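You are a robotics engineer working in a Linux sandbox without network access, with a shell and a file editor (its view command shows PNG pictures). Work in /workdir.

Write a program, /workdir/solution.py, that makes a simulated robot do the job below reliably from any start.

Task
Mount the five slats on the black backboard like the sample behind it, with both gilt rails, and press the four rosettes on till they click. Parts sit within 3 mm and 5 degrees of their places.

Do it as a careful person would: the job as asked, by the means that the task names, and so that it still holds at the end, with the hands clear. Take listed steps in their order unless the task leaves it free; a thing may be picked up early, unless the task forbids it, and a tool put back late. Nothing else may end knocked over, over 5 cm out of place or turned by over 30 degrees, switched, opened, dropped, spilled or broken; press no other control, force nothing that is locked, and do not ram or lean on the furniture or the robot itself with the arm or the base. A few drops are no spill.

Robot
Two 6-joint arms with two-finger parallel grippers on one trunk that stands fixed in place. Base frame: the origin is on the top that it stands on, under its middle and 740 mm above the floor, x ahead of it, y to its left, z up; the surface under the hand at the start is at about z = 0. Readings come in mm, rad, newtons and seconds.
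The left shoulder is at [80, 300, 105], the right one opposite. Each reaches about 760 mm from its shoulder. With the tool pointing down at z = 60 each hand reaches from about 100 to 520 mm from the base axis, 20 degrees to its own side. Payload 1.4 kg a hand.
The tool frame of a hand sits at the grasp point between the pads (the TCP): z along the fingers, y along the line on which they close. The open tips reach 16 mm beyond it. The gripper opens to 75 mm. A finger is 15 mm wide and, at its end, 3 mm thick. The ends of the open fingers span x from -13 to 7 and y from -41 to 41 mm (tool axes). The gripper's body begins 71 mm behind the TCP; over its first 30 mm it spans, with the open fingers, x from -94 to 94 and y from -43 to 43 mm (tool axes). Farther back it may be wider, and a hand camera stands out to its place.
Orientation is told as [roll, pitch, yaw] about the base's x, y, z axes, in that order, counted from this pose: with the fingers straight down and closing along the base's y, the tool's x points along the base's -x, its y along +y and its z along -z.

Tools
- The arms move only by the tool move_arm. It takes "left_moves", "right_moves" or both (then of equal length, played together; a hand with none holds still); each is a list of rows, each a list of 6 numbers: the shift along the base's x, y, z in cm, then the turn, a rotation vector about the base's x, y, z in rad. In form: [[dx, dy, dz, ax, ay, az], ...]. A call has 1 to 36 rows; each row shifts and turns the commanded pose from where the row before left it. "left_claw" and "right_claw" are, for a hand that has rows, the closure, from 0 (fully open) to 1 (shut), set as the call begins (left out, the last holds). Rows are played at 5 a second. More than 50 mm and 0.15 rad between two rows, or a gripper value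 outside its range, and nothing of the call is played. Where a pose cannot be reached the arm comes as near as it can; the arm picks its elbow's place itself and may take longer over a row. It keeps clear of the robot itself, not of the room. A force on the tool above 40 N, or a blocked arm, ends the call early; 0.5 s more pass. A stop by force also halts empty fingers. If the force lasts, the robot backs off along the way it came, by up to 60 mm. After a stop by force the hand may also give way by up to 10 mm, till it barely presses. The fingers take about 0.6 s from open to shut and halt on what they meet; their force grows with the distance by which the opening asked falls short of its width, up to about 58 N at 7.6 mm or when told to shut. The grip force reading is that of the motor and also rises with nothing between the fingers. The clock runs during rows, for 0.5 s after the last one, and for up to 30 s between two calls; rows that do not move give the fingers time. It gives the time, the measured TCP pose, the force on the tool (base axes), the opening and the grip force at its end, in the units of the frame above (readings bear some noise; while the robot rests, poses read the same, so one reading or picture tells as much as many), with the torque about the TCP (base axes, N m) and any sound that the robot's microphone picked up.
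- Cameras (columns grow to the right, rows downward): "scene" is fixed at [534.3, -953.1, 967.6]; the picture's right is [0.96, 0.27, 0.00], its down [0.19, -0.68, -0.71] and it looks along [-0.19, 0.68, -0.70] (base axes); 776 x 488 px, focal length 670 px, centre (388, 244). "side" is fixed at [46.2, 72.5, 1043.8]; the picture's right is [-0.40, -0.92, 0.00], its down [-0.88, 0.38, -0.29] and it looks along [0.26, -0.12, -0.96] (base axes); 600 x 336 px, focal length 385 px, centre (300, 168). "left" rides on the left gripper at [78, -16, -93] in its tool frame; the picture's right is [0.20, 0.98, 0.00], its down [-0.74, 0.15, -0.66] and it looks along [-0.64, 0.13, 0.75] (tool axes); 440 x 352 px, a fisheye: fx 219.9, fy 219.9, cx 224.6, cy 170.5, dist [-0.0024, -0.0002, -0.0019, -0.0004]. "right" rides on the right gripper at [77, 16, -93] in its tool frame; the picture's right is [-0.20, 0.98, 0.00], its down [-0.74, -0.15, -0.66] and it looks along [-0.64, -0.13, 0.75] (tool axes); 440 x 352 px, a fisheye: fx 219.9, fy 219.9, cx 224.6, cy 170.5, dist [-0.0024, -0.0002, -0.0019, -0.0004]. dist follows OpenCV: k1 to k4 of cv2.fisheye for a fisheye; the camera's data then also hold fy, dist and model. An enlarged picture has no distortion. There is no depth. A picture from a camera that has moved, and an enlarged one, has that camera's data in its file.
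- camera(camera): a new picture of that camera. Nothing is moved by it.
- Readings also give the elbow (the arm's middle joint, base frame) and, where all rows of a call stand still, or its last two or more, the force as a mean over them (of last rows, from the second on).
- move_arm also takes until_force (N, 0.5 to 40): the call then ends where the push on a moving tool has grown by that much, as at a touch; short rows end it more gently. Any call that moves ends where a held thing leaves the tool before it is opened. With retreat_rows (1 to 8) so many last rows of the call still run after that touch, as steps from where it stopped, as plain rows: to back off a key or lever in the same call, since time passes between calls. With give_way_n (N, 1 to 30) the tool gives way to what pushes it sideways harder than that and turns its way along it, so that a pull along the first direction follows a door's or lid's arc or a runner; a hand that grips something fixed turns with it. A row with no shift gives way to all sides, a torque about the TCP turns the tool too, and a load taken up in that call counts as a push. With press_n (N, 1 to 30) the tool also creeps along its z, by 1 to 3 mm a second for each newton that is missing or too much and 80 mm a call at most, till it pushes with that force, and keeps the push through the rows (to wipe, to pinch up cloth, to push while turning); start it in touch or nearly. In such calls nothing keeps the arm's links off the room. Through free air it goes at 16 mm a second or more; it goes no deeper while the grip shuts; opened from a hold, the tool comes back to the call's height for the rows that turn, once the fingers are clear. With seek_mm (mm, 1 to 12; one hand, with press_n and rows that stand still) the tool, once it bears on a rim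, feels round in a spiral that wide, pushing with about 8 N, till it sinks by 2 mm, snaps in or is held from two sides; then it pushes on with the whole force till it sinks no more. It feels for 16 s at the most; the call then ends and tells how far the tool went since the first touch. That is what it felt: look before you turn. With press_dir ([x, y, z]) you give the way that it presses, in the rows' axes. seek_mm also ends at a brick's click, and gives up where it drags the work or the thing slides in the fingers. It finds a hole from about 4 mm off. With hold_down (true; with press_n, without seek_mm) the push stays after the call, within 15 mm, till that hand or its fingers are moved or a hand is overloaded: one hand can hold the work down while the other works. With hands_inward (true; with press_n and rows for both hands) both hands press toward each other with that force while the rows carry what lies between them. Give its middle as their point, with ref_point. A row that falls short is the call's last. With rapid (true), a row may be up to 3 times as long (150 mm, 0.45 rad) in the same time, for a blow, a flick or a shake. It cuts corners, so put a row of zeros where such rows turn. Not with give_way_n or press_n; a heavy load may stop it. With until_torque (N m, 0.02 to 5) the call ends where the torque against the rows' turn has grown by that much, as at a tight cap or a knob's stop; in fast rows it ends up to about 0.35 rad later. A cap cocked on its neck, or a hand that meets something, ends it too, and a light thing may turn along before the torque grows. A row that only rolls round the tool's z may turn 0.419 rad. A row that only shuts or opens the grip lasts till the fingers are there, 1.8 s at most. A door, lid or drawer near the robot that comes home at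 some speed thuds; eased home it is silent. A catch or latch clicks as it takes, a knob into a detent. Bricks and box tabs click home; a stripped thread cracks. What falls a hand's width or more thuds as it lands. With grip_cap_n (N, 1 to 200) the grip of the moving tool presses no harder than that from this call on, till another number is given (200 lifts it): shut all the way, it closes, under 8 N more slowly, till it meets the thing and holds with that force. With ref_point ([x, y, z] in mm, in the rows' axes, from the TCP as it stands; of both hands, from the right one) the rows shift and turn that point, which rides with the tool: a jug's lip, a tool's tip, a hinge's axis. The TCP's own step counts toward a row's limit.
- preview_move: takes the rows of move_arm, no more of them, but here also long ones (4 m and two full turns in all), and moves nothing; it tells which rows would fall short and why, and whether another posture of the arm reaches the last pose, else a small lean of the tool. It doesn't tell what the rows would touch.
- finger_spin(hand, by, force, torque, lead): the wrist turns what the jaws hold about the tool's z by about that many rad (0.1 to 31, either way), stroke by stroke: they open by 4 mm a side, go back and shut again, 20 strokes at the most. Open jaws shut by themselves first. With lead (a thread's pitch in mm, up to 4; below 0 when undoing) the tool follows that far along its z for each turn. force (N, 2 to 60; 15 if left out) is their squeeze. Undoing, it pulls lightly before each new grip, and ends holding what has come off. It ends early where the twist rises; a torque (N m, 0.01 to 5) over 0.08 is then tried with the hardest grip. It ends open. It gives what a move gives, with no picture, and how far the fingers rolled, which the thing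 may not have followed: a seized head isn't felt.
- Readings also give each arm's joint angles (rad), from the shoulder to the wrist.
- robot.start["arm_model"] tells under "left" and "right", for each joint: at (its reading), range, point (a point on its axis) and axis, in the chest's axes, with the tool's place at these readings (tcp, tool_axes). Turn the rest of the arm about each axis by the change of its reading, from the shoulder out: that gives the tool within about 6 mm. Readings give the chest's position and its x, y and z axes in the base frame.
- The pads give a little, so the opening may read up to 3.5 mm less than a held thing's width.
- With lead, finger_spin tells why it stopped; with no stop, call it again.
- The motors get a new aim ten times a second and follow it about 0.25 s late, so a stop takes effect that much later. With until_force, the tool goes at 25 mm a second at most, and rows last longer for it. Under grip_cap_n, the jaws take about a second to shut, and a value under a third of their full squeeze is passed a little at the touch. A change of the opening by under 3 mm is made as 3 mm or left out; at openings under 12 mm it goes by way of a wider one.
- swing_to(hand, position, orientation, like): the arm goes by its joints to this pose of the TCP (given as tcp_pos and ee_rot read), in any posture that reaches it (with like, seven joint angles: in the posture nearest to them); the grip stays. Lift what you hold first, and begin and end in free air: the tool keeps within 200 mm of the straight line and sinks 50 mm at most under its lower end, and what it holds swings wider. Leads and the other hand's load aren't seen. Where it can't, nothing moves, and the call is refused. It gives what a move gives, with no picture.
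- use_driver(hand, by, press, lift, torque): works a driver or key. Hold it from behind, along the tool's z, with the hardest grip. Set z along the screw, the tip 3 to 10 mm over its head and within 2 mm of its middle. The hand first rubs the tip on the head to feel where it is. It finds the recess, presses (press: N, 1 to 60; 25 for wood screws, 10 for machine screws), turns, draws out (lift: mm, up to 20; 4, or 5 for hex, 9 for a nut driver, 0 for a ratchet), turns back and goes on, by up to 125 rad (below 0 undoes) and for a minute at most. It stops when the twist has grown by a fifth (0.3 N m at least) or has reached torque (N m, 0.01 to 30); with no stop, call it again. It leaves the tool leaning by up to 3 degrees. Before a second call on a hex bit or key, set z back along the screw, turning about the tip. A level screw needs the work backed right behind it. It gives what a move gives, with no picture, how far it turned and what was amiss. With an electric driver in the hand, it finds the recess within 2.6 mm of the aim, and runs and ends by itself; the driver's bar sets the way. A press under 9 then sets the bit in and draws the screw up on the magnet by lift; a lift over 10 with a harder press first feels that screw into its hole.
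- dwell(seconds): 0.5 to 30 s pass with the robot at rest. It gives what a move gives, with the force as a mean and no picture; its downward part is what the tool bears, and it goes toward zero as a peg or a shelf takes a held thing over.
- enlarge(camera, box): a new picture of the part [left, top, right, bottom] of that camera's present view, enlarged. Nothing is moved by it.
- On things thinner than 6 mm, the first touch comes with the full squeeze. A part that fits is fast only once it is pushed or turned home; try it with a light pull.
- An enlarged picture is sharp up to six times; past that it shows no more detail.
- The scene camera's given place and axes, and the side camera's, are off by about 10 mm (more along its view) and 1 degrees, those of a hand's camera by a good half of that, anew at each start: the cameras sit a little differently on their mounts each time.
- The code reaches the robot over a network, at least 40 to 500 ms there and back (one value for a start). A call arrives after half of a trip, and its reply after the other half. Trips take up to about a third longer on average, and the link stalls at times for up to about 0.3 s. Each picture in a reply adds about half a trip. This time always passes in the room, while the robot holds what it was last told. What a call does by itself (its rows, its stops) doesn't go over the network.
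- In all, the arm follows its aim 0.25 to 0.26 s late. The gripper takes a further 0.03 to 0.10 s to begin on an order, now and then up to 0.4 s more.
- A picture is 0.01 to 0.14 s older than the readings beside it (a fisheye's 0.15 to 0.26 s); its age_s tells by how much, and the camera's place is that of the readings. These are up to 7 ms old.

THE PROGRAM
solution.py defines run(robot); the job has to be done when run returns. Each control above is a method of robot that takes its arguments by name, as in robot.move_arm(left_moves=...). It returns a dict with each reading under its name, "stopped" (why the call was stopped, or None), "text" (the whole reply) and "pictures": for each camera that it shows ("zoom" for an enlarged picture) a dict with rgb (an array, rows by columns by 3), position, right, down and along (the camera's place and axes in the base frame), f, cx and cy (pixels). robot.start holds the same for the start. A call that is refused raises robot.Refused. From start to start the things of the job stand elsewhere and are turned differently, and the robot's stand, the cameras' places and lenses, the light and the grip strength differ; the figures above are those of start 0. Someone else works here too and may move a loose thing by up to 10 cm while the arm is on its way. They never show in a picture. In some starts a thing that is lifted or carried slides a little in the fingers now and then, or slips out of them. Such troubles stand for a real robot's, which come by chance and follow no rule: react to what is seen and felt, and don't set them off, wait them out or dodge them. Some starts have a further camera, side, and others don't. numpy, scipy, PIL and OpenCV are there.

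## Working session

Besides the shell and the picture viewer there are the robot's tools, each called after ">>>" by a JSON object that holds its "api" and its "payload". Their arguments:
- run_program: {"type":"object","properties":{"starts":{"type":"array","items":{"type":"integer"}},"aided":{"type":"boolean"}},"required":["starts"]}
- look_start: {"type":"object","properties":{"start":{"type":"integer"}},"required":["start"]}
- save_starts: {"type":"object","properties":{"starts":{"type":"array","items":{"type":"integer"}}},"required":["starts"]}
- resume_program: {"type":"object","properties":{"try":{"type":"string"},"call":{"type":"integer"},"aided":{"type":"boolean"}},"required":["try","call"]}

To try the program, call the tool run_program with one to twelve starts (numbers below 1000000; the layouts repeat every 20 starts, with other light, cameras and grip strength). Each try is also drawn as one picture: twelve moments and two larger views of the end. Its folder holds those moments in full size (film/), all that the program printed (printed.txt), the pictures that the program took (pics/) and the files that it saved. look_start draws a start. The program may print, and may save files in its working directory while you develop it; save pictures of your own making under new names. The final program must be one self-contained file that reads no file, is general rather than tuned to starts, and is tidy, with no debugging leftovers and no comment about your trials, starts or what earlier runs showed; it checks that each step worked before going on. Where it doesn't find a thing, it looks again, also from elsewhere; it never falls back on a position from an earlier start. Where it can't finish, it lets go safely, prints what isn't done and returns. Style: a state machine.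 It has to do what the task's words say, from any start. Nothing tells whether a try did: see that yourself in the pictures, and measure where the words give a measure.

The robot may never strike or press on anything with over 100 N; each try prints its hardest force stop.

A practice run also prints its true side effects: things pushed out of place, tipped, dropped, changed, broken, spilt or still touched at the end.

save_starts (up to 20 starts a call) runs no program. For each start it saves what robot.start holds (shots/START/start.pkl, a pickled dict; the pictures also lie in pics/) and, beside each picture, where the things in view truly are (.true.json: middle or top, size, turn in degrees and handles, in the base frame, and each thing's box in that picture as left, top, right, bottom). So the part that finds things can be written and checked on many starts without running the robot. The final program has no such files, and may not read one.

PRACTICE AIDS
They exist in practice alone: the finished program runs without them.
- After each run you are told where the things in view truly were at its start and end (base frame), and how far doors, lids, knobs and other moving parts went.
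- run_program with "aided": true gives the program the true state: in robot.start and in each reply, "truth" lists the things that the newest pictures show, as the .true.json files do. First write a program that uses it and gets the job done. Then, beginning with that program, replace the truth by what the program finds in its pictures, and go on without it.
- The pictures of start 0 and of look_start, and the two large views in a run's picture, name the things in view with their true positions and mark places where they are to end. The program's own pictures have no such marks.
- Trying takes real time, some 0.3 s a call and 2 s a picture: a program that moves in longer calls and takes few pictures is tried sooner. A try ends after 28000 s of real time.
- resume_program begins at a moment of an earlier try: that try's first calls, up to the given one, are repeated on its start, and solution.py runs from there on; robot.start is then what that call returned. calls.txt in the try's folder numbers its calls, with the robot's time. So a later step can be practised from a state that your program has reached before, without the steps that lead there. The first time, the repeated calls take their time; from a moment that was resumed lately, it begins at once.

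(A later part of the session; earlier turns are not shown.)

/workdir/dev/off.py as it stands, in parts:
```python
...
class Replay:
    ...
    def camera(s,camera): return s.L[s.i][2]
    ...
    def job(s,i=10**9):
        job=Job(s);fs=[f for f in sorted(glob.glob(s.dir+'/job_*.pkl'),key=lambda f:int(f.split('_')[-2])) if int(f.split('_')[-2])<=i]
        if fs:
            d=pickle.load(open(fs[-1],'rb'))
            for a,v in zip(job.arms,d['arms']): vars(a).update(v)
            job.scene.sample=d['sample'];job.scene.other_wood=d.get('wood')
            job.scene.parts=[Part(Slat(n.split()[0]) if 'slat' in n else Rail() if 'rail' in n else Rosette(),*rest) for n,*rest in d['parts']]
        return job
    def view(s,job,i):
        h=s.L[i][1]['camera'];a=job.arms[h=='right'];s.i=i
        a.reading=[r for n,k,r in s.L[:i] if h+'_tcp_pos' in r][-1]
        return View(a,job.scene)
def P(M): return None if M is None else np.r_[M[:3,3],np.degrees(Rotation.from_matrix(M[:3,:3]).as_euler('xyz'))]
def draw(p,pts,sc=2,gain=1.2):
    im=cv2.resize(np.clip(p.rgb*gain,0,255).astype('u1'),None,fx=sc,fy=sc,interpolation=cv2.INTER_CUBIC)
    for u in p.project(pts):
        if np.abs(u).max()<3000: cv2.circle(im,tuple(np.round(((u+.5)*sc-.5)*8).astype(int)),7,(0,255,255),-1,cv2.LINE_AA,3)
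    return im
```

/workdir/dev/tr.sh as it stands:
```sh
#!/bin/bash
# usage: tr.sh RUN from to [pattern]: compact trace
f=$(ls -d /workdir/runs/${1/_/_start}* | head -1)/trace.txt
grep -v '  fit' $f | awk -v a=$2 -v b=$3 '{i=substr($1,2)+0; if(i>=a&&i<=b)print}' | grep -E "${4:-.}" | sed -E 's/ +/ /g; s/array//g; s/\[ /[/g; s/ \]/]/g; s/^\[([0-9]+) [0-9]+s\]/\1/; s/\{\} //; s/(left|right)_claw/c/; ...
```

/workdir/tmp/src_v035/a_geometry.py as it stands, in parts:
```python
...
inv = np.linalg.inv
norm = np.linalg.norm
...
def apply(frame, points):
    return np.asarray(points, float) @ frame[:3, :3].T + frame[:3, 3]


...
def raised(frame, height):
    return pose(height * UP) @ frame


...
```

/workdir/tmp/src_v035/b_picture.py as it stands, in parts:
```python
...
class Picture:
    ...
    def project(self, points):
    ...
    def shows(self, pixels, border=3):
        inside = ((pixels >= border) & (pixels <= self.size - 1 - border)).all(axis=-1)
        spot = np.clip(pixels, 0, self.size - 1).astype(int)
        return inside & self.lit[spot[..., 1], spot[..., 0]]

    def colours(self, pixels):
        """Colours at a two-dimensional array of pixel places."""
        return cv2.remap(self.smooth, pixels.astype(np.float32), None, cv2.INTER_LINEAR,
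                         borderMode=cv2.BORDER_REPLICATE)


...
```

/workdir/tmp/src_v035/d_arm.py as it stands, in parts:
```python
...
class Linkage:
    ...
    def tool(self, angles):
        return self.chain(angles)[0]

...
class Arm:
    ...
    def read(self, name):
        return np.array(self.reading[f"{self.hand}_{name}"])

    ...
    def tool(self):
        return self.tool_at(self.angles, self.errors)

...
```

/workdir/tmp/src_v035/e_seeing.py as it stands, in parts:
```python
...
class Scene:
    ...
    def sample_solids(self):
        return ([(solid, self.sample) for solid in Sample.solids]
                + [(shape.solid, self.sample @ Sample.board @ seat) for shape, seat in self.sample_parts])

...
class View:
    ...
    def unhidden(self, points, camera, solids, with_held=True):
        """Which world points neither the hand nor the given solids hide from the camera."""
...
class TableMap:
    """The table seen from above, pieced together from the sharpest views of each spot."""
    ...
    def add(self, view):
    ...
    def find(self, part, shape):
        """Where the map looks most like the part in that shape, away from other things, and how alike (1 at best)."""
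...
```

```bash
cd /workdir && cat src/g_job.py
```

```text
# ----------------------------------------------------------------------------
# The job, as a state machine
# ----------------------------------------------------------------------------

class State(Enum):
    SURVEY = auto()
    CHOOSE = auto()
    SEARCH = auto()
    APPROACH = auto()
    GRASP = auto()
    OFFER = auto()
    TAKE_OVER = auto()
    CARRY = auto()
    ALIGN = auto()
    LOWER = auto()
    PRESS = auto()
    RELEASE = auto()
    INSPECT = auto()
    FINISH = auto()
    DONE = auto()


# Tool poses for the left arm, mirrored for the right: x, y, z, yaw and lean (degrees).
# The first two are in the robot's base frame, since the world frame is not yet known then.
BOARD_SEARCH = [(250, 20, 110, 0, 5), (280, -30, 100, 0, 5), (280, 100, 110, 0, 5), (200, 60, 110, 0, 5)]
BESIDE_BOARD = (300, 300, 110, 0, 5)
CALIBRATION = [(0, 90, 110, 0, 5), (30, 30, 90, 30, 10), (0, 50, 100, -15, 28), (10, 20, 90, -50, 10),
               (0, 30, 105, -95, 12), (45, 60, 88, -118, 0), (55, 90, 90, -50, 0)]
SAMPLE_VIEWS = [(70, 50, 190, 0, 45), (20, 80, 200, -10, 45)]
TABLE_VIEWS = [(-95, 310, 105, 0, 0), (20, 290, 110, 0, 5), (130, 300, 110, 0, 5), (215, 300, 100, 0, 10)]
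BOARD_VIEWS = [(0, 70, 110, 0, 5), (120, 110, 100, -10, 5), (-110, 60, 110, -40, 5)]
PARKING = (0, 410, 105, 10, 5)

JUST_SEEN = Search((4, 4, 2, 0.006, 0.006, 0.05), 4.5)
LYING = Search((15, 15, 2, 0.006, 0.006, 0.2), 10.0)
TUMBLED = Search((15, 15, 10, 0.2, 0.1, 0.2), 14.0)
SLID = Search((12, 6, 8, 0.12, 0.2, 0.15), 14.0)

HOVER = 5.0
TRIES_IN_A_ROW = 5
MOST_TRIES = 15
MOST_LOWERINGS = 6


def station(arm, x, y, z, yaw, lean):
    return tool_pose([x, arm.side * y, z], arm.side * np.radians(yaw), np.radians(lean))


def hole_misses(shape, frame, target):
    """How far the holes lie from their places at the most: sideways, and too high."""
    misses = apply(frame, shape.holes) - apply(target, shape.holes)
    return norm(misses[:, :2], axis=1).max(), misses[:, 2].max()


def likeliest_offset(failures, facing):
    """Where a part most likely goes onto its pins, given the offsets at which it came down on them.
    The camera is least sure of its place in the direction in which the hand faces."""
    offsets = grid(*[np.arange(-3, 3.1, 0.25)] * 2, [0])
    odds = np.exp(-norm(offsets @ rotation(facing * UP) / [1.3, 0.85, 1], axis=1) ** 2 / 2)
    for failure in failures:
        odds *= 1.02 - np.exp(-(norm((offsets - failure)[:, :2], axis=1) / 1.4) ** 4)
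    return offsets[odds.argmax()]


def without_spin(shape, frame, like):
    """A round part's pose without the turn that only tells where its ribs stand."""
    return frame @ flat_pose(0, 0, 0, yaw_of(inv(frame) @ like)) if shape.pressed else frame


class Job:
    def __init__(self, robot):
        self.robot = robot
        self.arms = [Arm(robot, "left"), Arm(robot, "right")]
        self.parked = set(self.arms)
        self.scene = Scene()
        self.unchecked = []
        self.part = None
        self.transfer = None
        self.landing = None
        self.failed_offsets = []

    @property
    def arm(self):
        return self.transfer.arm

    def run(self):
        state = State.SURVEY
        while state is not State.DONE:
            try:
                state = getattr(self, state.name.lower())()
            except self.robot.Refused as refusal:
                print(f"The robot refused a call: {refusal}")
                state = State.DONE if state is State.FINISH else State.FINISH

    # Moving and looking

    def travel(self, arm, goal, **options):
        """Takes the tool through free air to the goal, with the other arm out of the way."""
        if not all(self.park(other) for other in self.arms if other is not arm and not other.held):
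            return False
        self.parked.discard(arm)
        if not self.rise(arm) or (arm.held and arm.empty):
            return False
        way_down = self.way_up(arm, goal)[::-1]
        if arm.held:
            way, _ = Planner(self.arms, self.scene, arm.held).carrying_way(arm, arm.grip, arm.tool, goal)
        else:
            way = [clear_of_trunk(arm.tool), clear_of_trunk(way_down[0])]
        return arm.move(*way, *way_down, goal, **options)

    def way_up(self, arm, tool):
        if arm.held:
            return Planner(self.arms, self.scene, arm.held).way_up(tool, arm.grip)
        return way_out(tool, self.scene)

    def rise(self, arm):
        """Takes the tool up into free air; gives whether it got there."""
        for _ in range(3):
            if arm.tool[2, 3] > TRAVEL_HEIGHT - 8 and arm.tool[0, 3] < self.scene.sample[0, 3] - CLEAR_OF_SAMPLE + 8:
                return True
            arm.move(*self.way_up(arm, arm.tool))
        return arm.tool[2, 3] > TRAVEL_HEIGHT - 20

    def park(self, arm):
        """Takes an arm out of the way, if it isn't; gives whether it got there."""
        if arm not in self.parked and self.rise(arm) and arm.move(clear_of_trunk(arm.tool), station(arm, *PARKING)):
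            self.parked.add(arm)
        return arm in self.parked

    def view_from(self, arm, place):
        self.travel(arm, station(arm, *place), opening=Gripper.full_opening)
        return View(arm, self.scene)

    def close_look(self, view, guess, *searches):
        """Measures the current part in a view, with enlarged pictures where they help."""
        for points in self.part.shape.details:
            view.zoom(apply(guess, points))
        return view.measure(self.part, guess, *searches)

    def note_place(self, part, found):
        """Notes where a part was measured, and whether that is home on a seat."""
        shape, seats = part.shape, self.scene.free_seats(part) if part.clicked or not part.shape.pressed else []
        part.pose, part.seat = without_spin(shape, found, part.pose), None
        for seat, turn in itertools.product(seats, shape.turns):
            aside, above = hole_misses(shape, found, seat @ turn)
            if aside < 5.0 and abs(above) < 4.0:
                part.pose, part.seat = flat_pose(*seat[:3, 3], yaw_of(found)), seat

    # Getting to know the arms and the scene

    def calibrate(self, arm):
        """Finds the backboard with the arm's camera and calibrates the arm on it."""
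        for place in BOARD_SEARCH:
            arm.move(station(arm, *place), settle=True, opening=Gripper.full_opening)
            arm.balance_white()
            view = View(arm, self.scene)
            if view.find_backboard(reach=500.0):
                break
        else:
            arm.move(station(arm, *BESIDE_BOARD))
            return False
        drift = view.tool @ inv(arm.tool)
        turn = flat_pose(0, 0, 0, yaw_of(drift))
        arm.base = pose((view.tool[:3, 3] - apply(turn, arm.tool[:3, 3])) * [1, 1, 0]) @ turn
        arm.calibrate(view.camera)
        for place in CALIBRATION:
            arm.move(station(arm, *place), settle=True)
            view = View(arm, self.scene)
            arm.pictures.append(view.pictures[0])
            if view.find_backboard(reach=30.0):
                arm.calibrate(view.camera)
        self.parked.discard(arm)
        return len(arm.sightings) >= 4

    def survey(self):
        table, order = TableMap(self.scene), None
        for arm in self.arms:
            arm.set_opening(Gripper.full_opening)
        for arm in self.arms:
            if not self.calibrate(arm):
                print(f"The {arm.hand} hand's camera could not find the backboard.")
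                return State.FINISH
            for place in SAMPLE_VIEWS:
                order = order or self.view_from(arm, place).read_sample()
            for place in TABLE_VIEWS[::-1]:
                table.add(self.view_from(arm, place))
            self.park(arm)
        if order is None:
            print("The sample could not be read.")
            return State.FINISH
        slats = [Part(Slat(colour), [seat]) for colour, seat in zip(order, Backboard.slat_seats())]
        # The outer slats come first: they may have to change hands on the bare board.
        self.scene.parts = (sorted(slats, key=lambda slat: -abs(slat.seats[0][1, 3]))
                            + [Part(Rail(), Backboard.rail_seats()) for _ in range(2)]
                            + [Part(Rosette(), Backboard.rosette_seats()) for _ in range(4)])
        for part in self.scene.parts:
            part.pose, _ = table.find(part, part.shape)
        self.scene.other_wood = table.other_wood()
        return State.CHOOSE

    # Fetching a part

    def choose(self):
        """Picks the next part, layer by layer, and plans its transfer."""
        waiting = [part for part in self.scene.parts if part.seat is None]
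        layer = [part for part in waiting if part.shape.layer == waiting[0].shape.layer]
        if self.unchecked and not any(part.shape.layer == self.unchecked[0].shape.layer for part in layer):
            return State.INSPECT
        hopeful = [part for part in layer if part.tries < MOST_TRIES]
        if not hopeful:
            return State.FINISH
        # A part that gives trouble waits till its fellows are out of the way.
        self.part = min(hopeful, key=lambda part: part.tries // TRIES_IN_A_ROW)
        self.part.tries += 1
        self.transfer = self.part.pose is not None and Planner(self.arms, self.scene, self.part).next_transfer()
        return State.APPROACH if self.transfer else State.SEARCH

    def search(self):
        """Looks for the part anew, first near where it was last known to be."""
        part, table = self.part, TableMap(self.scene)
        near = np.zeros(3) if part.pose is None else part.pose[:3, 3]
        part.pose = None
        places = sorted(itertools.product(self.arms, TABLE_VIEWS + BOARD_VIEWS),
                        key=lambda each: norm(station(each[0], *each[1])[:3, 3] + [40, 0, 0] - near))
        at_hand = [View(arm, self.scene) for arm in self.arms if arm not in self.parked]
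        for view in itertools.chain(at_hand, itertools.starmap(self.view_from, places)):
            table.add(view)
            finds = [(shape, *table.find(part, shape)) for shape in part.shape.ways_up()]
            shape, found, likeness = max(finds, key=lambda find: find[2])
            if likeness > 0.6:
                break
        part.shape, part.pose = shape, found
        return State.CHOOSE

    def approach(self):
        """Measures the part from just above it, and checks that the planned grasp still fits."""
        part, arm, grasp = self.part, self.arm, self.transfer.grasp
        above = backed_off(part.pose @ grasp.pose, 30.0)
        if not self.travel(arm, above, settle=True, opening=part.shape.width + 2 * FINGER_ROOM):
            part.failed_grasps[grasp] += 1
            return State.CHOOSE
        view = View(arm, self.scene)
        if Backboard.slab.distance(part.pose[None, :3, 3])[0] < 30.0:
            view.register()
        planned = part.shape
        found = self.close_look(view, part.pose, LYING, TUMBLED)
        for shape in planned.ways_up()[1:] if found is None else ():
            part.shape = shape
            found = view.measure(part, part.pose, LYING, TUMBLED)
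        if found is None:
            part.shape = planned
            part.false_places.append(part.pose)
            part.failed_grasps[grasp] += 1
            return State.SEARCH
        self.note_place(part, found)
        moved, _ = hole_misses(part.shape, part.pose, self.transfer.source)
        cost = Planner(self.arms, self.scene, part).taking_cost(arm, grasp, levelled(part.pose))
        as_planned = part.shape is planned and part.seat is None and moved < 15.0 and cost < self.transfer.cost + 5.0
        if as_planned and isinstance(part.shape, Rail) and grasp.mounts:
            as_planned = self.confirm_rail(view)
        return State.GRASP if as_planned else State.CHOOSE

    def confirm_rail(self, view):
        """A rail's long edges tell neither how far along it lies nor which way up, so its nearer hole has to
        show. If it doesn't, the rail reaches farther or, where it does end there, lies on its side."""
        part = self.part
        hole = min(part.shape.holes, key=lambda each: norm(apply(part.pose, each) - view.camera[:3, 3]))
        if view.fit(lambda _: part.shape.rim(hole).moved(part.pose), part.pose, [0.001] * 6, [0.7]).support > 0.35:
            return True
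        beyond = hole + np.outer([20, 24, 28], unit(hole)) + part.shape.paint_height * UP
        if view.paint_at(part, apply(part.pose, beyond)).sum() < 0:
            part.shape = TippedRail()
        else:
            part.pose = part.pose @ pose(20 * unit(hole))
        return False

    def steer_round(self, arm, grasp):
        """Steers the open fingers round the part; gives whether they got there."""
        part = self.part
        goals = [part.pose @ raised(grasp.pose, 10.0), part.pose @ grasp.pose]
        for _ in range(3):
            if not arm.descend(*goals, stride=8.0):
                return False
            found = self.close_look(View(arm, self.scene), part.pose, JUST_SEEN, LYING)
            if found is None:
                return False
            part.pose = without_spin(part.shape, found, part.pose)
            goals = [part.pose @ grasp.pose]
            if (np.abs(goals[0] - arm.tool)[:3, 3] < [1.8, 1.8, 2.5]).all():
                break
        return True

    def take_hold(self, arm, grasp):
        """Shuts the fingers on the part, or else withdraws them; gives whether they hold it."""
        part = self.part
        if self.steer_round(arm, grasp):
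            arm.grip = inv(arm.tool) @ part.pose
            arm.grip[1, 3] -= apply(arm.grip, UP * part.shape.height / 2)[1]
            arm.set_opening(0.0)
            if part.shape.fits(arm.opening):
                arm.held, part.clicked, self.failed_offsets = part, False, []
                return True
            part.shape = next((shape for shape in part.shape.ways_up() if shape.fits(arm.opening)), part.shape)
            arm.set_opening(part.shape.width + 2 * FINGER_ROOM)
        arm.back_up()
        part.failed_grasps[grasp] += 1
        return False

    def grasp(self):
        if not self.take_hold(self.arm, self.transfer.grasp):
            return State.CHOOSE
        self.transfer.source = self.part.pose
        return State.OFFER if self.part.shape.face_down else State.CARRY

    # Turning a face-down slat over

    def offer(self):
        """Holds the slat out on edge, with its face toward the other hand."""
        arm = self.arm
        goal = self.transfer.target @ inv(arm.grip)
        upright = tool_pose([*goal[:2, 3], TRAVEL_HEIGHT], 0.0, tool_angles(arm.tool)[1])
        arrived = self.travel(arm, upright) and arm.move(goal, settle=True)
        if arm.empty:
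            return self.part_lost()
        return State.TAKE_OVER if arrived else self.take_back()

    def take_over(self):
        """The other hand takes the slat from the front, to lay it down face up."""
        part, giver, face_down = self.part, self.arm, self.part.shape
        part.shape, part.pose = Slat(face_down.colour), giver.tool @ giver.grip @ face_down.flip
        transfer, found = Planner(self.arms, self.scene, part).next_transfer(), None
        if transfer and self.travel(transfer.arm, part.pose @ backed_off(transfer.grasp.pose, 40.0),
                                    settle=True, opening=Gripper.full_opening):
            found = View(transfer.arm, self.scene).measure(part, part.pose, SLID, TUMBLED)
        if found is not None:
            part.pose = found
            if self.take_hold(transfer.arm, transfer.grasp):
                giver.set_opening(Gripper.full_opening)
                giver.held = None
                giver.move(giver.tool @ pose(-50.0 * UP), stride=15.0)
                self.transfer = replace(transfer, source=transfer.target)
                return State.CARRY
        part.shape = face_down
        return self.take_back()

    # Mounting it

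    def look_at_held_part(self):
        """A view from the carrying hand, and whether the part could be measured in the fingers."""
        arm, view = self.arm, View(self.arm, self.scene)
        guess = view.tool @ arm.grip
        found = self.close_look(view, guess, Search(self.part.shape.doubt_in_fingers, 4.5), SLID)
        if found is not None:
            arm.grip = inv(view.tool) @ without_spin(self.part.shape, found, guess)
        view.register()
        return view, found is not None

    def part_lost(self):
        arm = self.arm
        self.part.pose, arm.held = arm.tool @ arm.grip, None
        return State.SEARCH

    def take_back(self):
        """Gives the transfer up: the part is laid down where it was taken from."""
        self.part.failed_grasps[self.transfer.grasp] += 1
        self.transfer = replace(self.transfer, target=self.transfer.source, seat=None)
        return State.CARRY

    def carry(self):
        arm, transfer = self.arm, self.transfer
        tool = transfer.target @ inv(arm.grip)
        above = backed_off(tool, 30.0) if transfer.seat is None else raised(tool, TRAVEL_HEIGHT - tool[2, 3])
        arrived = any(not arm.empty and self.travel(arm, above, settle=True) for _ in range(2))
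        if arm.empty:
            return self.part_lost()
        if arrived:
            return State.ALIGN
        return State.FINISH if transfer.target is transfer.source else self.take_back()

    def align(self):
        """Steers the part, as it sits in the fingers, to just above its target."""
        arm, shape, transfer = self.arm, self.part.shape, self.transfer
        target = pose(likeliest_offset(self.failed_offsets, tool_angles(arm.tool)[0])) @ transfer.target
        hover = raised(target, HOVER + (shape.plunge if transfer.seat is not None else 6.0))
        for tolerance in (0.8, 0.8, 1.0, 1.3, 1.6, 2.0):
            view, seen = self.look_at_held_part()
            if not seen and transfer.seat is not None:
                return self.take_back()
            self.landing = view.aim(target @ inv(arm.grip))
            aside, above = hole_misses(shape, view.tool @ arm.grip, hover)
            if aside < tolerance * (1 if transfer.seat is not None else 3) and abs(above) < 3.0:
                break
            arm.move(view.aim(hover @ inv(arm.grip)), stride=15.0, settle=True)
            if arm.empty:
                return self.part_lost()
        return State.LOWER

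    def lower(self):
        """Lowers the part, and checks that it has gone onto its pins."""
        arm, shape, transfer = self.arm, self.part.shape, self.transfer
        arm.clicked = False
        if transfer.seat is not None and shape.pressed:
            arm.feel_in(12)
            down = arm.clicked
        else:
            down = arm.descend(raised(self.landing, -1.0), stride=3.0) and transfer.seat is None
        if arm.empty:
            arm.back_up()
            return self.part_lost()
        if down or transfer.target is transfer.source:
            return State.RELEASE
        if transfer.seat is None:
            arm.back_up()
            return self.take_back()
        view, _ = self.look_at_held_part()
        found = view.tool @ arm.grip
        aside, above = hole_misses(shape, found, transfer.target)
        if aside < 4.0 and above < 0.6 * shape.plunge:
            return State.PRESS if shape.pressed else State.RELEASE
        arm.back_up()
        self.failed_offsets.append((found - transfer.target)[:3, 3])
        if len(self.failed_offsets) < MOST_LOWERINGS:
            return State.CARRY
        self.part.tries += TRIES_IN_A_ROW - 1
        return self.take_back()

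    def press(self):
        self.arm.press_home()
        return State.RELEASE

    def let_go(self):
        arm = self.arm
        arm.set_opening(self.part.shape.width + 8.0)
        arm.held = None
        arm.move(backed_off(arm.tool, 28.0), stride=8.0)

    def release(self):
        """Lets the part go, and checks from above how it has come to rest."""
        part = self.part
        self.let_go()
        part.pose, part.clicked = self.transfer.target, self.arm.clicked
        if part.shape.on_side and part.pose is not self.transfer.source:
            part.shape, part.pose = Rail(), on_table(part.pose)
        view = View(self.arm, self.scene)
        view.register()
        found = self.close_look(view, part.pose, JUST_SEEN, LYING, TUMBLED)
        if found is None:
            return State.SEARCH
        self.note_place(part, found)
        if part.seat is not None:
            self.unchecked.append(part)
        return State.CHOOSE

    # Ending

    def inspect(self):
        """Checks a finished layer once more; a part that has left its seat is fetched anew."""
        for arm, place in itertools.product(self.arms, BOARD_VIEWS[:2]):
            if self.unchecked:
                view = self.view_from(arm, place)
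                view.register()
                self.unchecked = [part for part in self.unchecked if not self.still_home(view, part)]
        for part in self.unchecked:
            part.seat = None
        self.unchecked = []
        return State.CHOOSE

    def still_home(self, view, part):
        found = view.measure(part, part.pose, JUST_SEEN)
        return found is not None and np.abs(hole_misses(part.shape, found, part.pose)).max() < 3.0

    def finish(self):
        if self.transfer and self.arm.held:
            arm, source = self.arm, self.transfer.source
            self.travel(arm, raised(source @ inv(arm.grip), 30.0))
            arm.descend(raised(arm.tool, (source - arm.tool @ arm.grip)[2, 3]), stride=3.0)
            self.let_go()
        for arm in self.arms:
            self.park(arm)
        if not self.scene.parts:
            print("Not done: nothing is mounted.")
        for part in self.scene.parts:
            if part.seat is None:
                print(f"Not done: one {part.shape.name} is not mounted.")
        return State.DONE


def run(robot):
    Job(robot).run()
```

```bash
cd /workdir && cat src/e_seeing.py
```

```text
# ----------------------------------------------------------------------------
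# What is known of the scene, and looking at it
# ----------------------------------------------------------------------------

TABLE_DOUBT = 6.5


def on_table(frame):
    return flat_pose(*frame[:2, 3], 0.0, yaw_of(frame))


def levelled(frame):
    """A measured pose, put flat on the table if that is where it lies."""
    return on_table(frame) if frame[2, 3] < TABLE_DOUBT and tilt_of(frame) < 0.05 else frame


@dataclass
class Search:
    """How a part is looked for: the doubt along and about its axes, and how far off its edges may lie."""

    doubt: tuple
    reach: float


@dataclass(eq=False)
class Part:
    """A part of the job: the seats it may take, where it was last seen, and the seat it is on."""

    shape: object
    seats: list
    pose: np.ndarray = None
    seat: np.ndarray = None
    clicked: bool = False
    tries: int = 0
    failed_grasps: Counter = field(default_factory=Counter)
    false_places: list = field(default_factory=list)


class Scene:
    def __init__(self):
        self.parts = []
        self.other_wood = None
        self.sample = Sample.behind_board
        self.sample_parts = ([(Rail(), seat) for seat in Backboard.rail_seats()]
                             + [(Rosette(), seat) for seat in Backboard.rosette_seats()])

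    def sample_solids(self):
        return ([(solid, self.sample) for solid in Sample.solids]
                + [(shape.solid, self.sample @ Sample.board @ seat) for shape, seat in self.sample_parts])

    def part_solids(self, without=()):
        return [(part.shape.solid, part.pose) for part in self.parts if part.pose is not None and part not in without]

    def mounted(self):
        return [part for part in self.parts if part.seat is not None]

    def free_seats(self, part):
        taken = [other.seat for other in self.mounted() if other is not part]
        return [seat for seat in part.seats if not any(np.allclose(seat, other) for other in taken)]


class View:
    """What a hand's camera sees from where its arm stands."""

    def __init__(self, arm, scene):
        self.arm, self.scene = arm, scene
        self.pictures = [arm.photograph()]
        self.tool = arm.tool
        opening = max(arm.opening, arm.held.shape.width - 1 if arm.held else 0)
        self.hand = Gripper.fingers(opening) + [Gripper.body]

    @property
    def camera(self):
        return self.tool @ self.arm.eye

    def aim(self, goal):
        """The goal as the arm has to be told it, given where this view puts the tool."""
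        return self.arm.tool @ inv(self.tool) @ goal

    def zoom(self, points, border=10):
        """Adds an enlarged picture of the given world points."""
        picture = self.pictures[0]
        pixels = picture.project(apply(inv(self.camera), points))
        low, high = pixels.min(axis=0) - border, pixels.max(axis=0) + border
        side = np.clip((high - low).max(), 76, 230)
        corner = np.clip((low + high - side) / 2, 0, picture.size - side)
        self.pictures.append(self.arm.enlarge(np.r_[corner, corner + side]))

    def unhidden(self, points, camera, solids, with_held=True):
        """Which world points neither the hand nor the given solids hide from the camera."""
        tool = camera @ inv(self.arm.eye)
        blockers = [(solid, tool, 1.5) for solid in self.hand]
        blockers += [(solid, raised(frame, -1.5), 1.0) for solid, frame in solids]
        if self.arm.held and with_held:
            blockers.append((self.arm.held.shape.solid, tool @ self.arm.grip, 2.0))
        shown = np.ones(len(points), bool)
        for solid, frame, margin in blockers:
            back = inv(frame)
            shown &= ~solid.hides(apply(back, camera[:3, 3]), apply(back, points), margin)
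        return shown

    def shown(self, points, camera, part=None):
        solids = self.scene.part_solids(without=(part, self.arm.held)) + self.scene.sample_solids()
        return self.unhidden(points, camera, solids, part is not self.arm.held)

    def edges(self, shape, frame, camera, part=None):
        """The visible outline, in the world, of a shape that stands at the frame."""
        outline = shape.outline(apply(inv(frame), camera[:3, 3])).moved(frame)
        return outline.only(self.shown(outline.points, camera, part))

    def fit(self, edges_from, guess, spread, slack):
        """Fits a body's world pose; edges_from(camera) gives its outline when it stands at the guess."""
        fit = fit_outline(self.pictures, lambda seen: edges_from(guess @ inv(seen)).moved(inv(guess)),
                          inv(self.camera) @ guess, spread, slack)
        return Fit(self.camera @ fit.pose, fit.support, fit.count)

    def paint_at(self, part, points):
        """How well the colours at world points match the part's paint, from -1 to 1; 0 where they don't show."""
        colours = np.zeros(points.shape)
        for picture in self.pictures:
            pixels = picture.project(apply(inv(self.camera), points))
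            colours = np.where(picture.shows(pixels)[:, None], picture.colours(pixels[None])[0], colours)
        match = 2 * paint_share(colours[None], part.shape.patches[0].paint)[0] - 1
        telling = (colours.max(axis=1) > TOO_DARK) & ((colours[:, 1] < GLARE) | (match > 0))
        return match * telling * self.shown(points, self.camera, part)

    def has_paint(self, part, frame):
        """Whether the colours where the part would stand are its own."""
        patch = part.shape.patches[0]
        spots = grid(np.linspace(patch.start, patch.end, 24), np.linspace(-0.5, 0.5, 9) * patch.width, [10.0])
        match = self.paint_at(part, apply(frame, spots[patch.distance(spots) < -3]))
        return np.count_nonzero(match) > 8 and match[match != 0].mean() > -0.4

    def starts(self, part, guess):
        """Poses from which to fit: the guess, and for a long part also the guess shifted along to its paint."""
        if part.shape.pressed:
            return [guess]
        patch, shifts = part.shape.patches[0], np.arange(-110, 111, 2)
        along = np.arange(patch.start + shifts[0], patch.end + shifts[-1], 2)
        match = self.paint_at(part, apply(guess, grid(along, range(-10, 11, 4), [part.shape.paint_height])))
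        scores = np.convolve(match.reshape(len(along), -1).max(axis=1), np.ones(len(along) - len(shifts) + 1), "valid")
        shift = shifts[(scores - np.abs(shifts) / 50).argmax()]
        return [guess] + [guess @ pose([shift, 0, 0])] * int(abs(shift) > 3)

    def measure(self, part, guess, *searches):
        """The part's world pose, or None if it isn't there. The searches are tried in turn till one is clear."""
        best, bar, found_by = None, part.shape.least_support, None
        for search in searches:
            slack = [step for step in (14.0, 10.0, 7.0, 4.5, 3.0, 2.0, 1.2, 0.7) if step <= search.reach]
            for start in [each @ turn for each in self.starts(part, guess) for turn in part.shape.lookalikes]:
                fit = self.fit(lambda camera: self.edges(part.shape, start, camera, part), start, search.doubt, slack)
                # A later search has to do markedly better than an earlier one.
                needed = bar + 0.08 * (found_by not in (None, search))
                sunk = apply(fit.pose, part.shape.solid.corners)[:, 2].min() < -1.5 * TABLE_DOUBT
                if fit.support > needed and fit.count > 25 and not sunk and self.has_paint(part, fit.pose):
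                    best, bar, found_by = fit.pose, fit.support, search
            if bar > 0.8:
                break
        return best

    def register(self, doubt=3.0, slack=(4.0, 2.5, 1.5, 0.8)):
        """Corrects the tool's pose by the backboard and what is mounted on it; gives the fit."""
        def landmarks(camera):
            return Outline.joined([self.edges(Backboard, np.eye(4), camera)]
                                  + [self.edges(part.shape, part.pose, camera, part)
                                     for part in self.scene.mounted() if part is not self.arm.held])

        fit = self.fit(landmarks, np.eye(4), doubt * np.array([1, 1, 1, 0.003, 0.003, 0.003]), slack)
        if fit.support > 0.5 and fit.count > 40:
            self.tool = inv(fit.pose) @ self.tool
            return True
        return False

    def stud_spots(self):
        """The pixels of small warm spots on a grey ground."""
        colours = self.pictures[0].smooth
        spots = cv2.morphologyEx((colours @ WARM).astype(np.float32), cv2.MORPH_TOPHAT, np.ones((17, 17))) > 13
        warmth = (colours[..., 0] - colours[..., 2]) / (colours[..., 0] + colours[..., 2] + 10)
        grey = cv2.blur((np.abs(warmth) < 0.11).astype(np.float32), (21, 21))
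        _, _, stats, middles = cv2.connectedComponentsWithStats(spots.astype(np.uint8))
        area = stats[:, cv2.CC_STAT_AREA]
        return middles[(area > 5) & (area < 500) & (grey[tuple(middles.astype(int).T[::-1])] > 0.4)]

    def find_backboard(self, reach):
        """Corrects the tool's pose by the pattern of pins, which is looked for within reach."""
        picture, camera, spots = self.pictures[0], self.camera, self.stud_spots()
        rays = picture.rays(spots) @ camera[:3, :3].T
        spots, rays = spots[rays[:, 2] < -0.3], rays[rays[:, 2] < -0.3]
        places = camera[:3, 3] + rays * (Backboard.studs[0, 2] - camera[2, 3]) / rays[:, 2:]

        def gaps(board):
            return picture.project(apply(inv(camera) @ board, Backboard.studs))[:, None] - spots

        def agreement(board, tolerance=3.5):
            return np.exp(-(norm(gaps(board), axis=2).min(axis=1) / tolerance) ** 2).sum()

        def merit(board):
            """Pins that are there count for a placing of the board, pins that should show against it."""
            pins = apply(board, Backboard.studs[:len(Backboard.pins)])
            due = picture.shows(picture.project(apply(inv(camera), pins))) & self.unhidden(pins, camera, [])
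            return 2 * agreement(board) - due.sum()

        def refined(board):
            twist, doubt = np.zeros(6), np.array([15, 15, 10, 0.06, 0.06, 0.1])
            for gate in (14, 9, 5):
                apart = norm(gaps(nudged(board, twist)), axis=2)
                near = np.flatnonzero(apart.min(axis=1) < gate)
                pairs = near, apart[near].argmin(axis=1)
                twist = least_squares(lambda x: np.r_[gaps(nudged(board, x))[pairs].ravel(), x / doubt],
                                      twist, loss="soft_l1", max_nfev=10).x
            return nudged(board, twist)

        guesses = [pose(place) @ flat_pose(0, 0, 0, yaw) @ pose(-pin) for place in places
                   for pin in Backboard.studs[:len(Backboard.pins)] for yaw in (-0.08, 0.0, 0.08)]
        guesses = [board for board in guesses if norm(board[:3, 3]) < reach]
        if not guesses:
            return False
        guesses.sort(key=lambda board: -agreement(board, 10))
        board = max(map(refined, guesses[:12]), key=agreement)
        neighbours = [refined(board @ pose([0, step, 0])) for step in (54, -54) if reach > 54]
        board, *others = sorted([board] + neighbours, key=merit, reverse=True)
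        if agreement(board) < 4.5 or (others and merit(board) < max(merit(others[0]) + 1.5, 5.0)):
            return False
        self.tool = inv(board) @ self.tool
        return self.register(doubt=10.0)

    def read_sample(self):
        """Finds the sample and gives its slats' colours from left to right, or None."""
        picture, colours = self.pictures[0], list(Slat.lengths)
        robes = np.array([apply(Sample.board @ seat, grid([-25, -15, 15, 25], [-13, 0, 13], [THICKNESS]))
                          for seat in Backboard.slat_seats()])

        def reading(stand):
            seen = picture.colours(picture.project(apply(inv(self.camera) @ stand, robes)))
            shares = np.array([paint_share(seen, colour).mean(axis=1) for colour in colours]).T
            columns, order = linear_sum_assignment(-shares)
            return shares[columns, order], [colours[index] for index in order]

        stands = [pose(shift) @ Sample.behind_board for shift in grid(range(-60, 61, 10), range(-90, 91, 6), [0])]
        stand = max(stands, key=lambda each: reading(each)[0].sum() - norm(each - Sample.behind_board) / 200)
        shares, order = reading(stand)
        if shares.min() < 0.25:
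            return None
        slats = [(Slat(colour), seat) for colour, seat in zip(order, Backboard.slat_seats())]

        def outline(camera):
            pieces = [(shape, stand @ Sample.board @ seat) for shape, seat in slats + self.scene.sample_parts]
            outlines = []
            for shape, frame in pieces[:7]:
                edges = shape.outline(apply(inv(frame), camera[:3, 3])).moved(frame)
                others = [(other.solid, place) for other, place in pieces if other is not shape]
                outlines.append(edges.only(self.unhidden(edges.points, camera, others)))
            return Outline.joined(outlines)

        fit = self.fit(outline, stand, [20, 20, 2, 0.005, 0.005, 0.05], (12.0, 8.0, 5.0, 3.0, 2.0))
        self.scene.sample = flat_pose(*fit.pose[:2, 3], 0, yaw_of(fit.pose))
        return order


class TableMap:
    """The table seen from above, pieced together from the sharpest views of each spot."""

    step = 3.0

    def __init__(self, scene):
        xs, ys = np.arange(-270, 430, self.step), np.arange(-570, 571, self.step)
        self.scene = scene
        self.points = grid(xs, ys, [THICKNESS]).reshape(len(xs), len(ys), 3)
        self.colours = np.zeros(self.points.shape, np.float32)
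        self.slopes = np.zeros(self.points.shape)
        self.sharpness = np.zeros(self.points.shape[:2])
        self.points[self.covered(Backboard.slab, np.eye(4), 0.0), 2] += Backboard.face
        for part in scene.mounted():
            self.points[self.covered(part.shape.solid, part.pose, 7.0), 2] = part.pose[2, 3] + 2 * THICKNESS

    def covered(self, solid, frame, margin):
        """The spots in which a flat body shows, given the slant at which each spot was seen."""
        near = norm(self.points - frame[:3, 3], axis=2) < np.abs(solid.corners).max() * 1.5 + 60
        levels = frame[2, 3] + np.array([0.0, 7.0, 14.0])[:, None, None]
        spots = self.points[near] + self.slopes[near] * (levels - self.points[near][:, 2:])
        spots = apply(inv(frame), spots.reshape(-1, 3)) * [1, 1, 0] + 4 * UP
        near[near] = (solid.distance(spots).reshape(3, -1) < margin).any(axis=0)
        return near

    def add(self, view):
        picture, camera = view.pictures[0], view.camera
        seen = apply(inv(camera), self.points)
        pixels = picture.project(seen)
        sharpness = camera[2, 3] / norm(seen, axis=2) ** 3
        better = picture.shows(pixels) & (sharpness > np.maximum(self.sharpness, 2e-6))
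        sample = [(solid, raised(frame, 3.0)) for solid, frame in self.scene.sample_solids()]
        better[better] = view.unhidden(self.points[better], camera, sample)
        self.colours[better] = picture.colours(pixels)[better]
        self.sharpness[better] = sharpness[better]
        sights = self.points[better] - camera[:3, 3]
        self.slopes[better] = sights * [1, 1, 0] / sights[:, 2:]

    def clear_of_parts(self, but=None):
        clear = np.ones(self.sharpness.shape, bool)
        for solid, frame in self.scene.part_solids(without=(but,)):
            clear &= ~self.covered(solid, frame, 3.0)
        return clear

    def other_wood(self):
        """The spots round bare wood that is no part of the job."""
        spots = (paint_share(self.colours, "bare") > 0.3) & self.clear_of_parts()
        return cv2.dilate(spots.astype(np.uint8), np.ones((7, 7))) > 0

    def find(self, part, shape):
        """Where the map looks most like the part in that shape, away from other things, and how alike (1 at best)."""
        trust = 1.0 * self.clear_of_parts(but=part)
        if shape.face_down:
            trust[self.scene.other_wood] = 0.0
        trust *= 0.7 ** np.maximum(sum(self.covered(shape.solid, place, 3.0) for place in part.false_places) - 1, 0)
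        shares = [paint_share(self.colours, patch.paint) * trust for patch in shape.patches]
        reach = int((np.abs(shape.solid.corners).max() + 14) / self.step)
        offsets = grid(*[np.arange(-reach, reach + 1) * self.step] * 2, [0]).reshape(2 * reach + 1, -1, 3)
        found, best = None, 0.25
        for yaw in shape.yaws:
            score = 0.0
            for patch, share in zip(shape.patches, shares):
                distance = patch.distance(offsets @ rotation(yaw * UP))
                inside, around = distance < -1.5, (distance > 4) & (distance < 12)
                stencil = patch.weight * (inside / inside.sum() - 1.3 * around / around.sum())
                score = score + cv2.filter2D(share, -1, stencil.astype(np.float32), borderType=cv2.BORDER_CONSTANT)
            spot = np.unravel_index(score.argmax(), score.shape)
            if score[spot] > best:
                place = self.points[spot] + self.slopes[spot] * (shape.paint_height - THICKNESS)
                found, best = flat_pose(*place - THICKNESS * UP, yaw), score[spot]
        return found, best
```

```bash
cd /workdir && W=200 dev/tr.sh 035_1687 0 60 'find' | head -70;  W=200 dev/tr.sh 035_1687 425 632 'find rosette \[|measure|note|plan'
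```

```text
58 find red slat [-48. -345. 0. 0. 0. 12.] likeness=87
58 find orange slat [-9. 303. 0. 0. 0. 0.] likeness=89
58 find blue slat [6. 231. 0. 0. 0. -6.] likeness=82
58 find green slat [-15. 369. 0. 0. 0. -6.] likeness=77
58 find purple slat [-66. -234. 0. 0. 0. 6.] likeness=84
58 find gilt rail [215.7 164.6 0. 0. 0. 90.] likeness=94
58 find gilt rail [184.7 -189.2 0. 0. 0. 87.] likeness=94
58 find rosette [237.3 -266.4 0. 0. 0. 0.] likeness=99
58 find rosette [302.1 232.5 0. 0. 0. 0.] likeness=95
58 find rosette [309.9 -232.8 0. 0. 0. 0.] likeness=82
58 find rosette None likeness=25
425 find rosette [97.8 -223.0 0. 0. 0. 0.] likeness=54
470 find rosette [97.8 -223.0 0. 0. 0. 0.] likeness=47
515 find rosette [97.8 -223.0 0. 0. 0. 0.] likeness=46
560 find rosette [97.8 -223.1 0. 0. 0. 0.] likeness=52
596 find rosette [339. 207. 0. 0. 0. 0.] likeness=27
600 find rosette [339. 207. 0. 0. 0. 0.] likeness=27
600 plan rosette ('left', 'pick', ([329.1, 211.6, 16.2]), ([-15., 44., -10.]), 'to', ([110., 235., 0., 0., 0., 15.]), ([0., 44., -10.]), False, 8.7)
606 measure rosette [360.6 198.6 -2.4 0. 0.0 -8.6] d [21.6 -8.3 -2.4 0. 0.0 -8.6] sup [85, 87, 87]
606 note rosette loose
606 plan rosette ('left', 'pick', ([351.7, 205.9, 13.3]), ([-29.9, 47.9, -10.0]), 'to', ([110., 235., 0., 0., 0., 30.]), ([-0., 48., -10.]), False, 23.5)
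611 measure rosette [360.1 199.9 -2.8 0.0 0.0 -7.9] d [-0.5 1.2 -0.4 0.0 -0.0 -7.9] sup [85, 84, 86]
611 note rosette loose
614 measure rosette [362.6 197.5 -3.8 -0.0 0.0 0.6] d [2.5 -2.3 -1. -0.0 0.0 0.6] sup [78, 76, 77, 77, 75, 77]
617 measure rosette [362.3 196.3 -3.1 -0.0 0.0 0.1] d [-0.3 -1.2 0.7 -0.0 0.0 0.1] sup [76, 73, 74, 76, 75, 76]
622 measure rosette [85.6 239.8 30.1 -1.0 0.7 30.0] d [-0.0 0.1 -0.2 -1. 0.7 -0.1] sup [86, 82, 84]
625 measure rosette [109.0 234.4 11.5 -0.2 -0.2 29.9] d [-0.0 0.1 0.0 -0.2 -0.1 -0.0] sup [85, 80, 83]
630 measure rosette [106.8 235.2 0.4 0.0 0.0 41.2] d [-2.6 1.7 0.4 0.0 0.0 11.2] sup [82, 90, 87]
630 note rosette loose
630 plan rosette ('left', 'pick', ([106.0, 234.6, 19.7]), ([30. , -0.0, 0.0]), 'to', ([-47.5, 148. , 44. , 0. , 0. , 0.]), ([0., -0., 0.]), True, 0.0)
```

```bash
cd /workdir && ls runs/035_start1687/pics | head -80 | tr '\n' ' '; ls runs/035_start1687/film; cat dev/off.py; cat tmp/fd1.py
```

```text
000_left.json 000_left.png 000_right.json 000_right.png 000_scene.json 000_scene.png 000_side.json 000_side.png 005_left.json 005_left.png 006_left.json 006_left.png 009_left.json 009_left.png 012_left.json 012_left.png 015_left.json 015_left.png 018_left.json 018_left.png 021_left.json 021_left.png 024_left.json 024_left.png 027_left.json 027_left.png 030_left.json 030_left.png 033_left.json 033_left.png 037_left.json 037_left.png 039_left.json 039_left.png 042_left.json 042_left.png 046_right.json 046_right.png 047_right.json 047_right.png 050_right.json 050_right.png 053_right.json 053_right.png 056_right.json 056_right.png 059_right.json 059_right.png 062_right.json 062_right.png 064_right.json 064_right.png 067_right.json 067_right.png 069_right.json 069_right.png 073_right.json 073_right.png 075_right.json 075_right.png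 078_right.json 078_right.png 082_right.json 082_right.png 084_right.json 084_right.png 087_right.json 087_right.png 092_right.json 092_right.png 094_right.json 094_right.png 099_right.json 099_right.png 105_left.json 105_left.png 107_left.json 107_left.png 110_left.json 110_left.png 00_0s.png
01_48s.png
02_106s.png
03_161s.png
04_277s.png
05_399s.png
06_633s.png
07_883s.png
08_1091s.png
09_1279s.png
10_1584s.png
11_1837s.png
# offline helpers: rebuild views from a run's log
import pickle,glob,types,sys,time
for f in sorted(glob.glob('/workdir/src/[a-g]_*.py')): exec(open(f).read())
np.set_printoptions(precision=2,suppress=True,linewidth=220)
def rundir(run): return sorted(glob.glob('/workdir/runs/'+run.replace('_','_start')+'*'))[0]
class Replay:
    def __init__(s,run):
        s.dir=rundir(run);s.L=pickle.load(open(s.dir+'/log.pkl','rb'));s.start=pickle.load(open(s.dir+'/start.pkl','rb'));s.i=0
    def camera(s,camera): return s.L[s.i][2]
    def enlarge(s,camera,box): s.i+=1;return s.L[s.i][2]
    def job(s,i=10**9):
        job=Job(s);fs=[f for f in sorted(glob.glob(s.dir+'/job_*.pkl'),key=lambda f:int(f.split('_')[-2])) if int(f.split('_')[-2])<=i]
        if fs:
            d=pickle.load(open(fs[-1],'rb'))
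            for a,v in zip(job.arms,d['arms']): vars(a).update(v)
            job.scene.sample=d['sample'];job.scene.other_wood=d.get('wood')
            job.scene.parts=[Part(Slat(n.split()[0]) if 'slat' in n else Rail() if 'rail' in n else Rosette(),*rest) for n,*rest in d['parts']]
        return job
    def view(s,job,i):
        h=s.L[i][1]['camera'];a=job.arms[h=='right'];s.i=i
        a.reading=[r for n,k,r in s.L[:i] if h+'_tcp_pos' in r][-1]
        return View(a,job.scene)
def P(M): return None if M is None else np.r_[M[:3,3],np.degrees(Rotation.from_matrix(M[:3,:3]).as_euler('xyz'))]
def draw(p,pts,sc=2,gain=1.2):
    im=cv2.resize(np.clip(p.rgb*gain,0,255).astype('u1'),None,fx=sc,fy=sc,interpolation=cv2.INTER_CUBIC)
    for u in p.project(pts):
        if np.abs(u).max()<3000: cv2.circle(im,tuple(np.round(((u+.5)*sc-.5)*8).astype(int)),7,(0,255,255),-1,cv2.LINE_AA,3)
    return im
exec(open('dev/off.py').read())
R=Replay('030_1378');job=R.job(59)
cams=[i for i,(n,k,r) in enumerate(R.L) if n=='camera']
table=TableMap(job.scene)
for i in cams:
    if 23<i<33 or 50<i<59: table.add(R.view(job,i))
wood=table.other_wood();print([i for i in cams if i<60])
job=R.job(120);job.scene.other_wood=wood
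part=[p for p in job.scene.parts if p.shape.name=='blue slat'][0];part.pose=None
table=TableMap(job.scene);ims=[]
for i in (120,122,124,126,128):
    v=R.view(job,i);table.add(v)
    for sh in part.shape.ways_up():
        t=time.time();f,l=table.find(part,sh);print(i,sh.face_down,P(f),round(l,2),round(time.time()-t,1))
part.shape=sh
for i in (120,122,126,128):
    v=R.view(job,i)
    for g in (f,f@sh.lookalikes[1]):
        m=v.measure(part,g,LYING,TUMBLED);print(i,P(m))
        for turn in sh.lookalikes:
            s=g@turn;fit=v.fit(lambda c:v.edges(sh,s,c,part),s,LYING.doubt,(10,7,4.5,3,2,1.2,.7));print('    ',P(fit.pose),round(fit.support,2),fit.count)
    if m is not None: ims.append(draw(v.pictures[0],apply(inv(v.camera),v.edges(sh,m,v.camera,part).points),1.5))
mp=table.colours.copy();mp[wood]=(0,0,255)
cv2.imwrite('tmp/o.png',np.vstack([np.hstack(ims[:2]),cv2.resize(mp[::-1,::-1].astype('u1'),(1320,800))[200:]])[...,::-1])
```

View /workdir/runs/035_start1687/film.png

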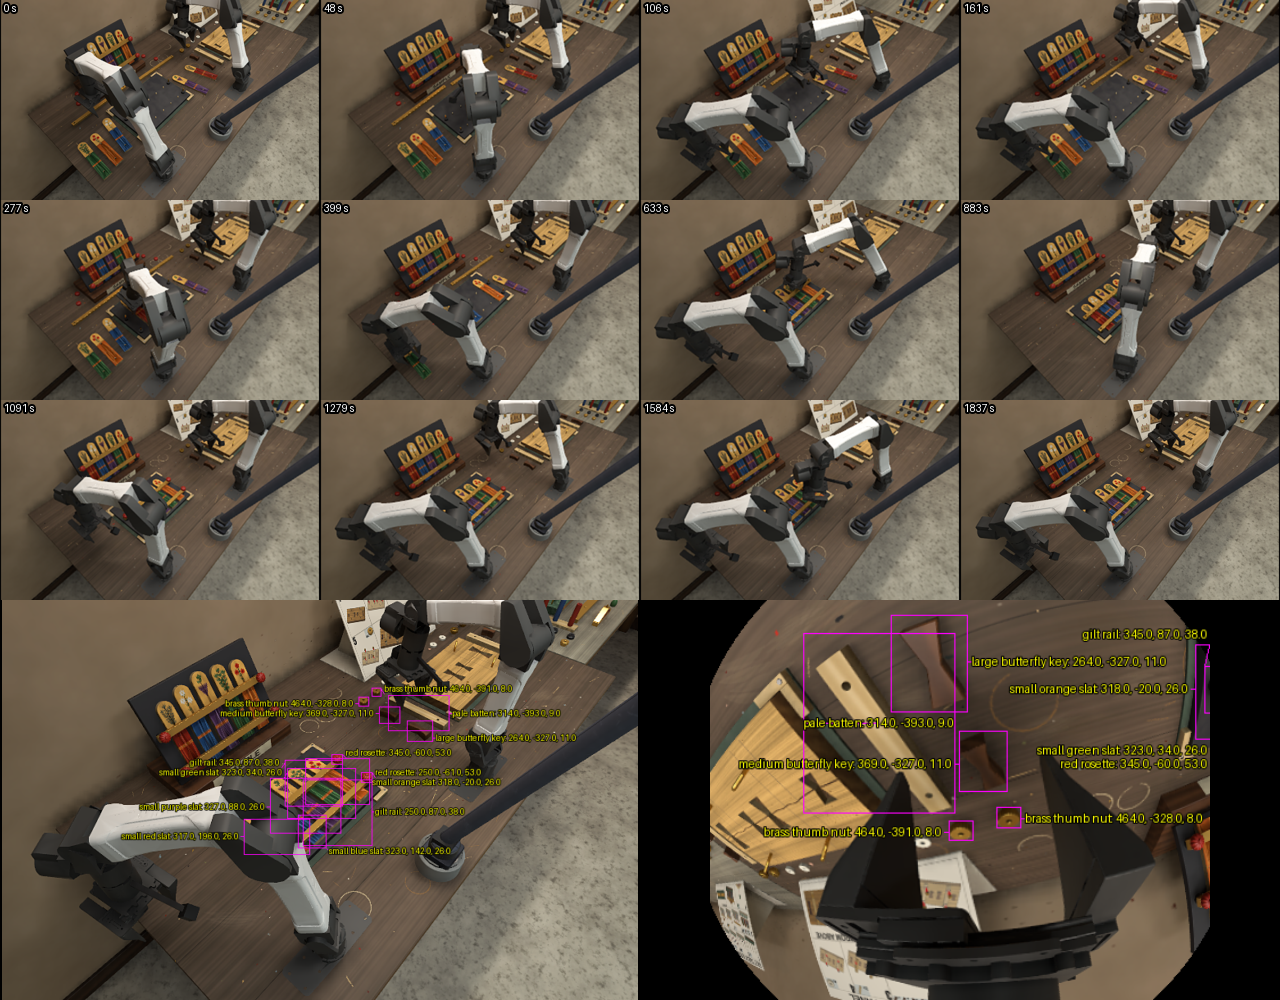

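```bash
cd /workdir && export OMP_NUM_THREADS=1 OPENBLAS_NUM_THREADS=1 && cat > tmp/r1687.py <<'E'
exec(open('dev/off.py').read())
R=Replay('035_1687');job=R.job(420)
print('sample',P(job.scene.sample))
cams=[i for i,(n,k,r) in enumerate(R.L) if n=='camera']
print([i for i in cams if 375<i<470 or 20<i<35 or 590<i<610])
part=[p for p in job.scene.parts if p.seat is None][0]
ims=[]
table=TableMap(job.scene)
for i in cams:
    if (375<i<421 or 594<i<600) and R.L[i][1]['camera']=='left':
        v=R.view(job,i)
        pt=np.array([[361,198,10.]])
        px=v.pictures[0].project(apply(inv(v.camera),pt))
        sample = [(solid, raised(frame, 3.0)) for solid, frame in job.scene.sample_solids()]
        t=TableMap(job.scene);t.add(v);f,l=t.find(part,part.shape)
        print(i,P(v.tool)[:3],px,v.pictures[0].shows(px),v.unhidden(pt,v.camera,sample),P(f),l, 'sharp',v.camera[2,3]/norm(pt[0]-v.camera[:3,3])**3)
        if v.tool[0,3]>100: ims.append(draw(v.pictures[0],apply(inv(v.camera),pt),1.5))
        if i<421: table.add(v)
mp=table.colours.copy()
cv2.imwrite('tmp/o.png',np.vstack([np.hstack(ims[1:3]),cv2.resize(mp[::-1,::-1].astype('u1'),(1320,800))[:400]])[...,::-1])
E
python tmp/r1687.py
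```

```text
sample [243.9   -1.09   0.     0.     0.     0.09]
[21, 23, 26, 28, 30, 33, 34, 376, 378, 380, 383, 386, 389, 392, 395, 398, 401, 404, 407, 410, 413, 416, 420, 421, 425, 428, 431, 434, 437, 440, 443, 446, 449, 452, 455, 458, 461, 465, 466, 593, 596, 600, 605]
376 [ 35.62 148.95  87.45] [[218.06 213.37]] [ True] [ True] None 0.25 sharp 1.53529040199227e-06
378 [ 35.62 148.95  87.45] [[218.06 213.37]] [ True] [ True] None 0.25 sharp 1.53529040199227e-06
380 [  1.12  69.94 112.88] [[246.31 248.94]] [ True] [False] [  97.81 -223.06    0.      0.      0.      0.  ] 0.5870707874957088 sharp 1.5124293329440216e-06
386 [-108.17   59.25  109.96] [[364.08 238.75]] [ True] [ True] None 0.25 sharp 9.95558174686684e-07
392 [118.54 111.39 101.44] [[267.32 227.2 ]] [ True] [False] None 0.25 sharp 3.2070008410990736e-06
398 [ 22.7  290.59 109.04] [[146.06 236.32]] [ True] [False] None 0.25 sharp 1.8593511504130988e-06
404 [-91.66 311.4  106.85] [[141.22 268.09]] [ True] [False] None 0.25 sharp 1.0572496337172065e-06
410 [129.3  301.14 111.26] [[135.52 206.06]] [ True] [False] None 0.25 sharp 3.4917915097069326e-06
416 [215.58 298.8  103.12] [[132.98 166.  ]] [ True] [False] None 0.25 sharp 5.919019419349386e-06
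596 [214.28 301.33 104.4 ] [[130.88 165.38]] [ True] [False] None 0.25 sharp 5.856341212856011e-06
```

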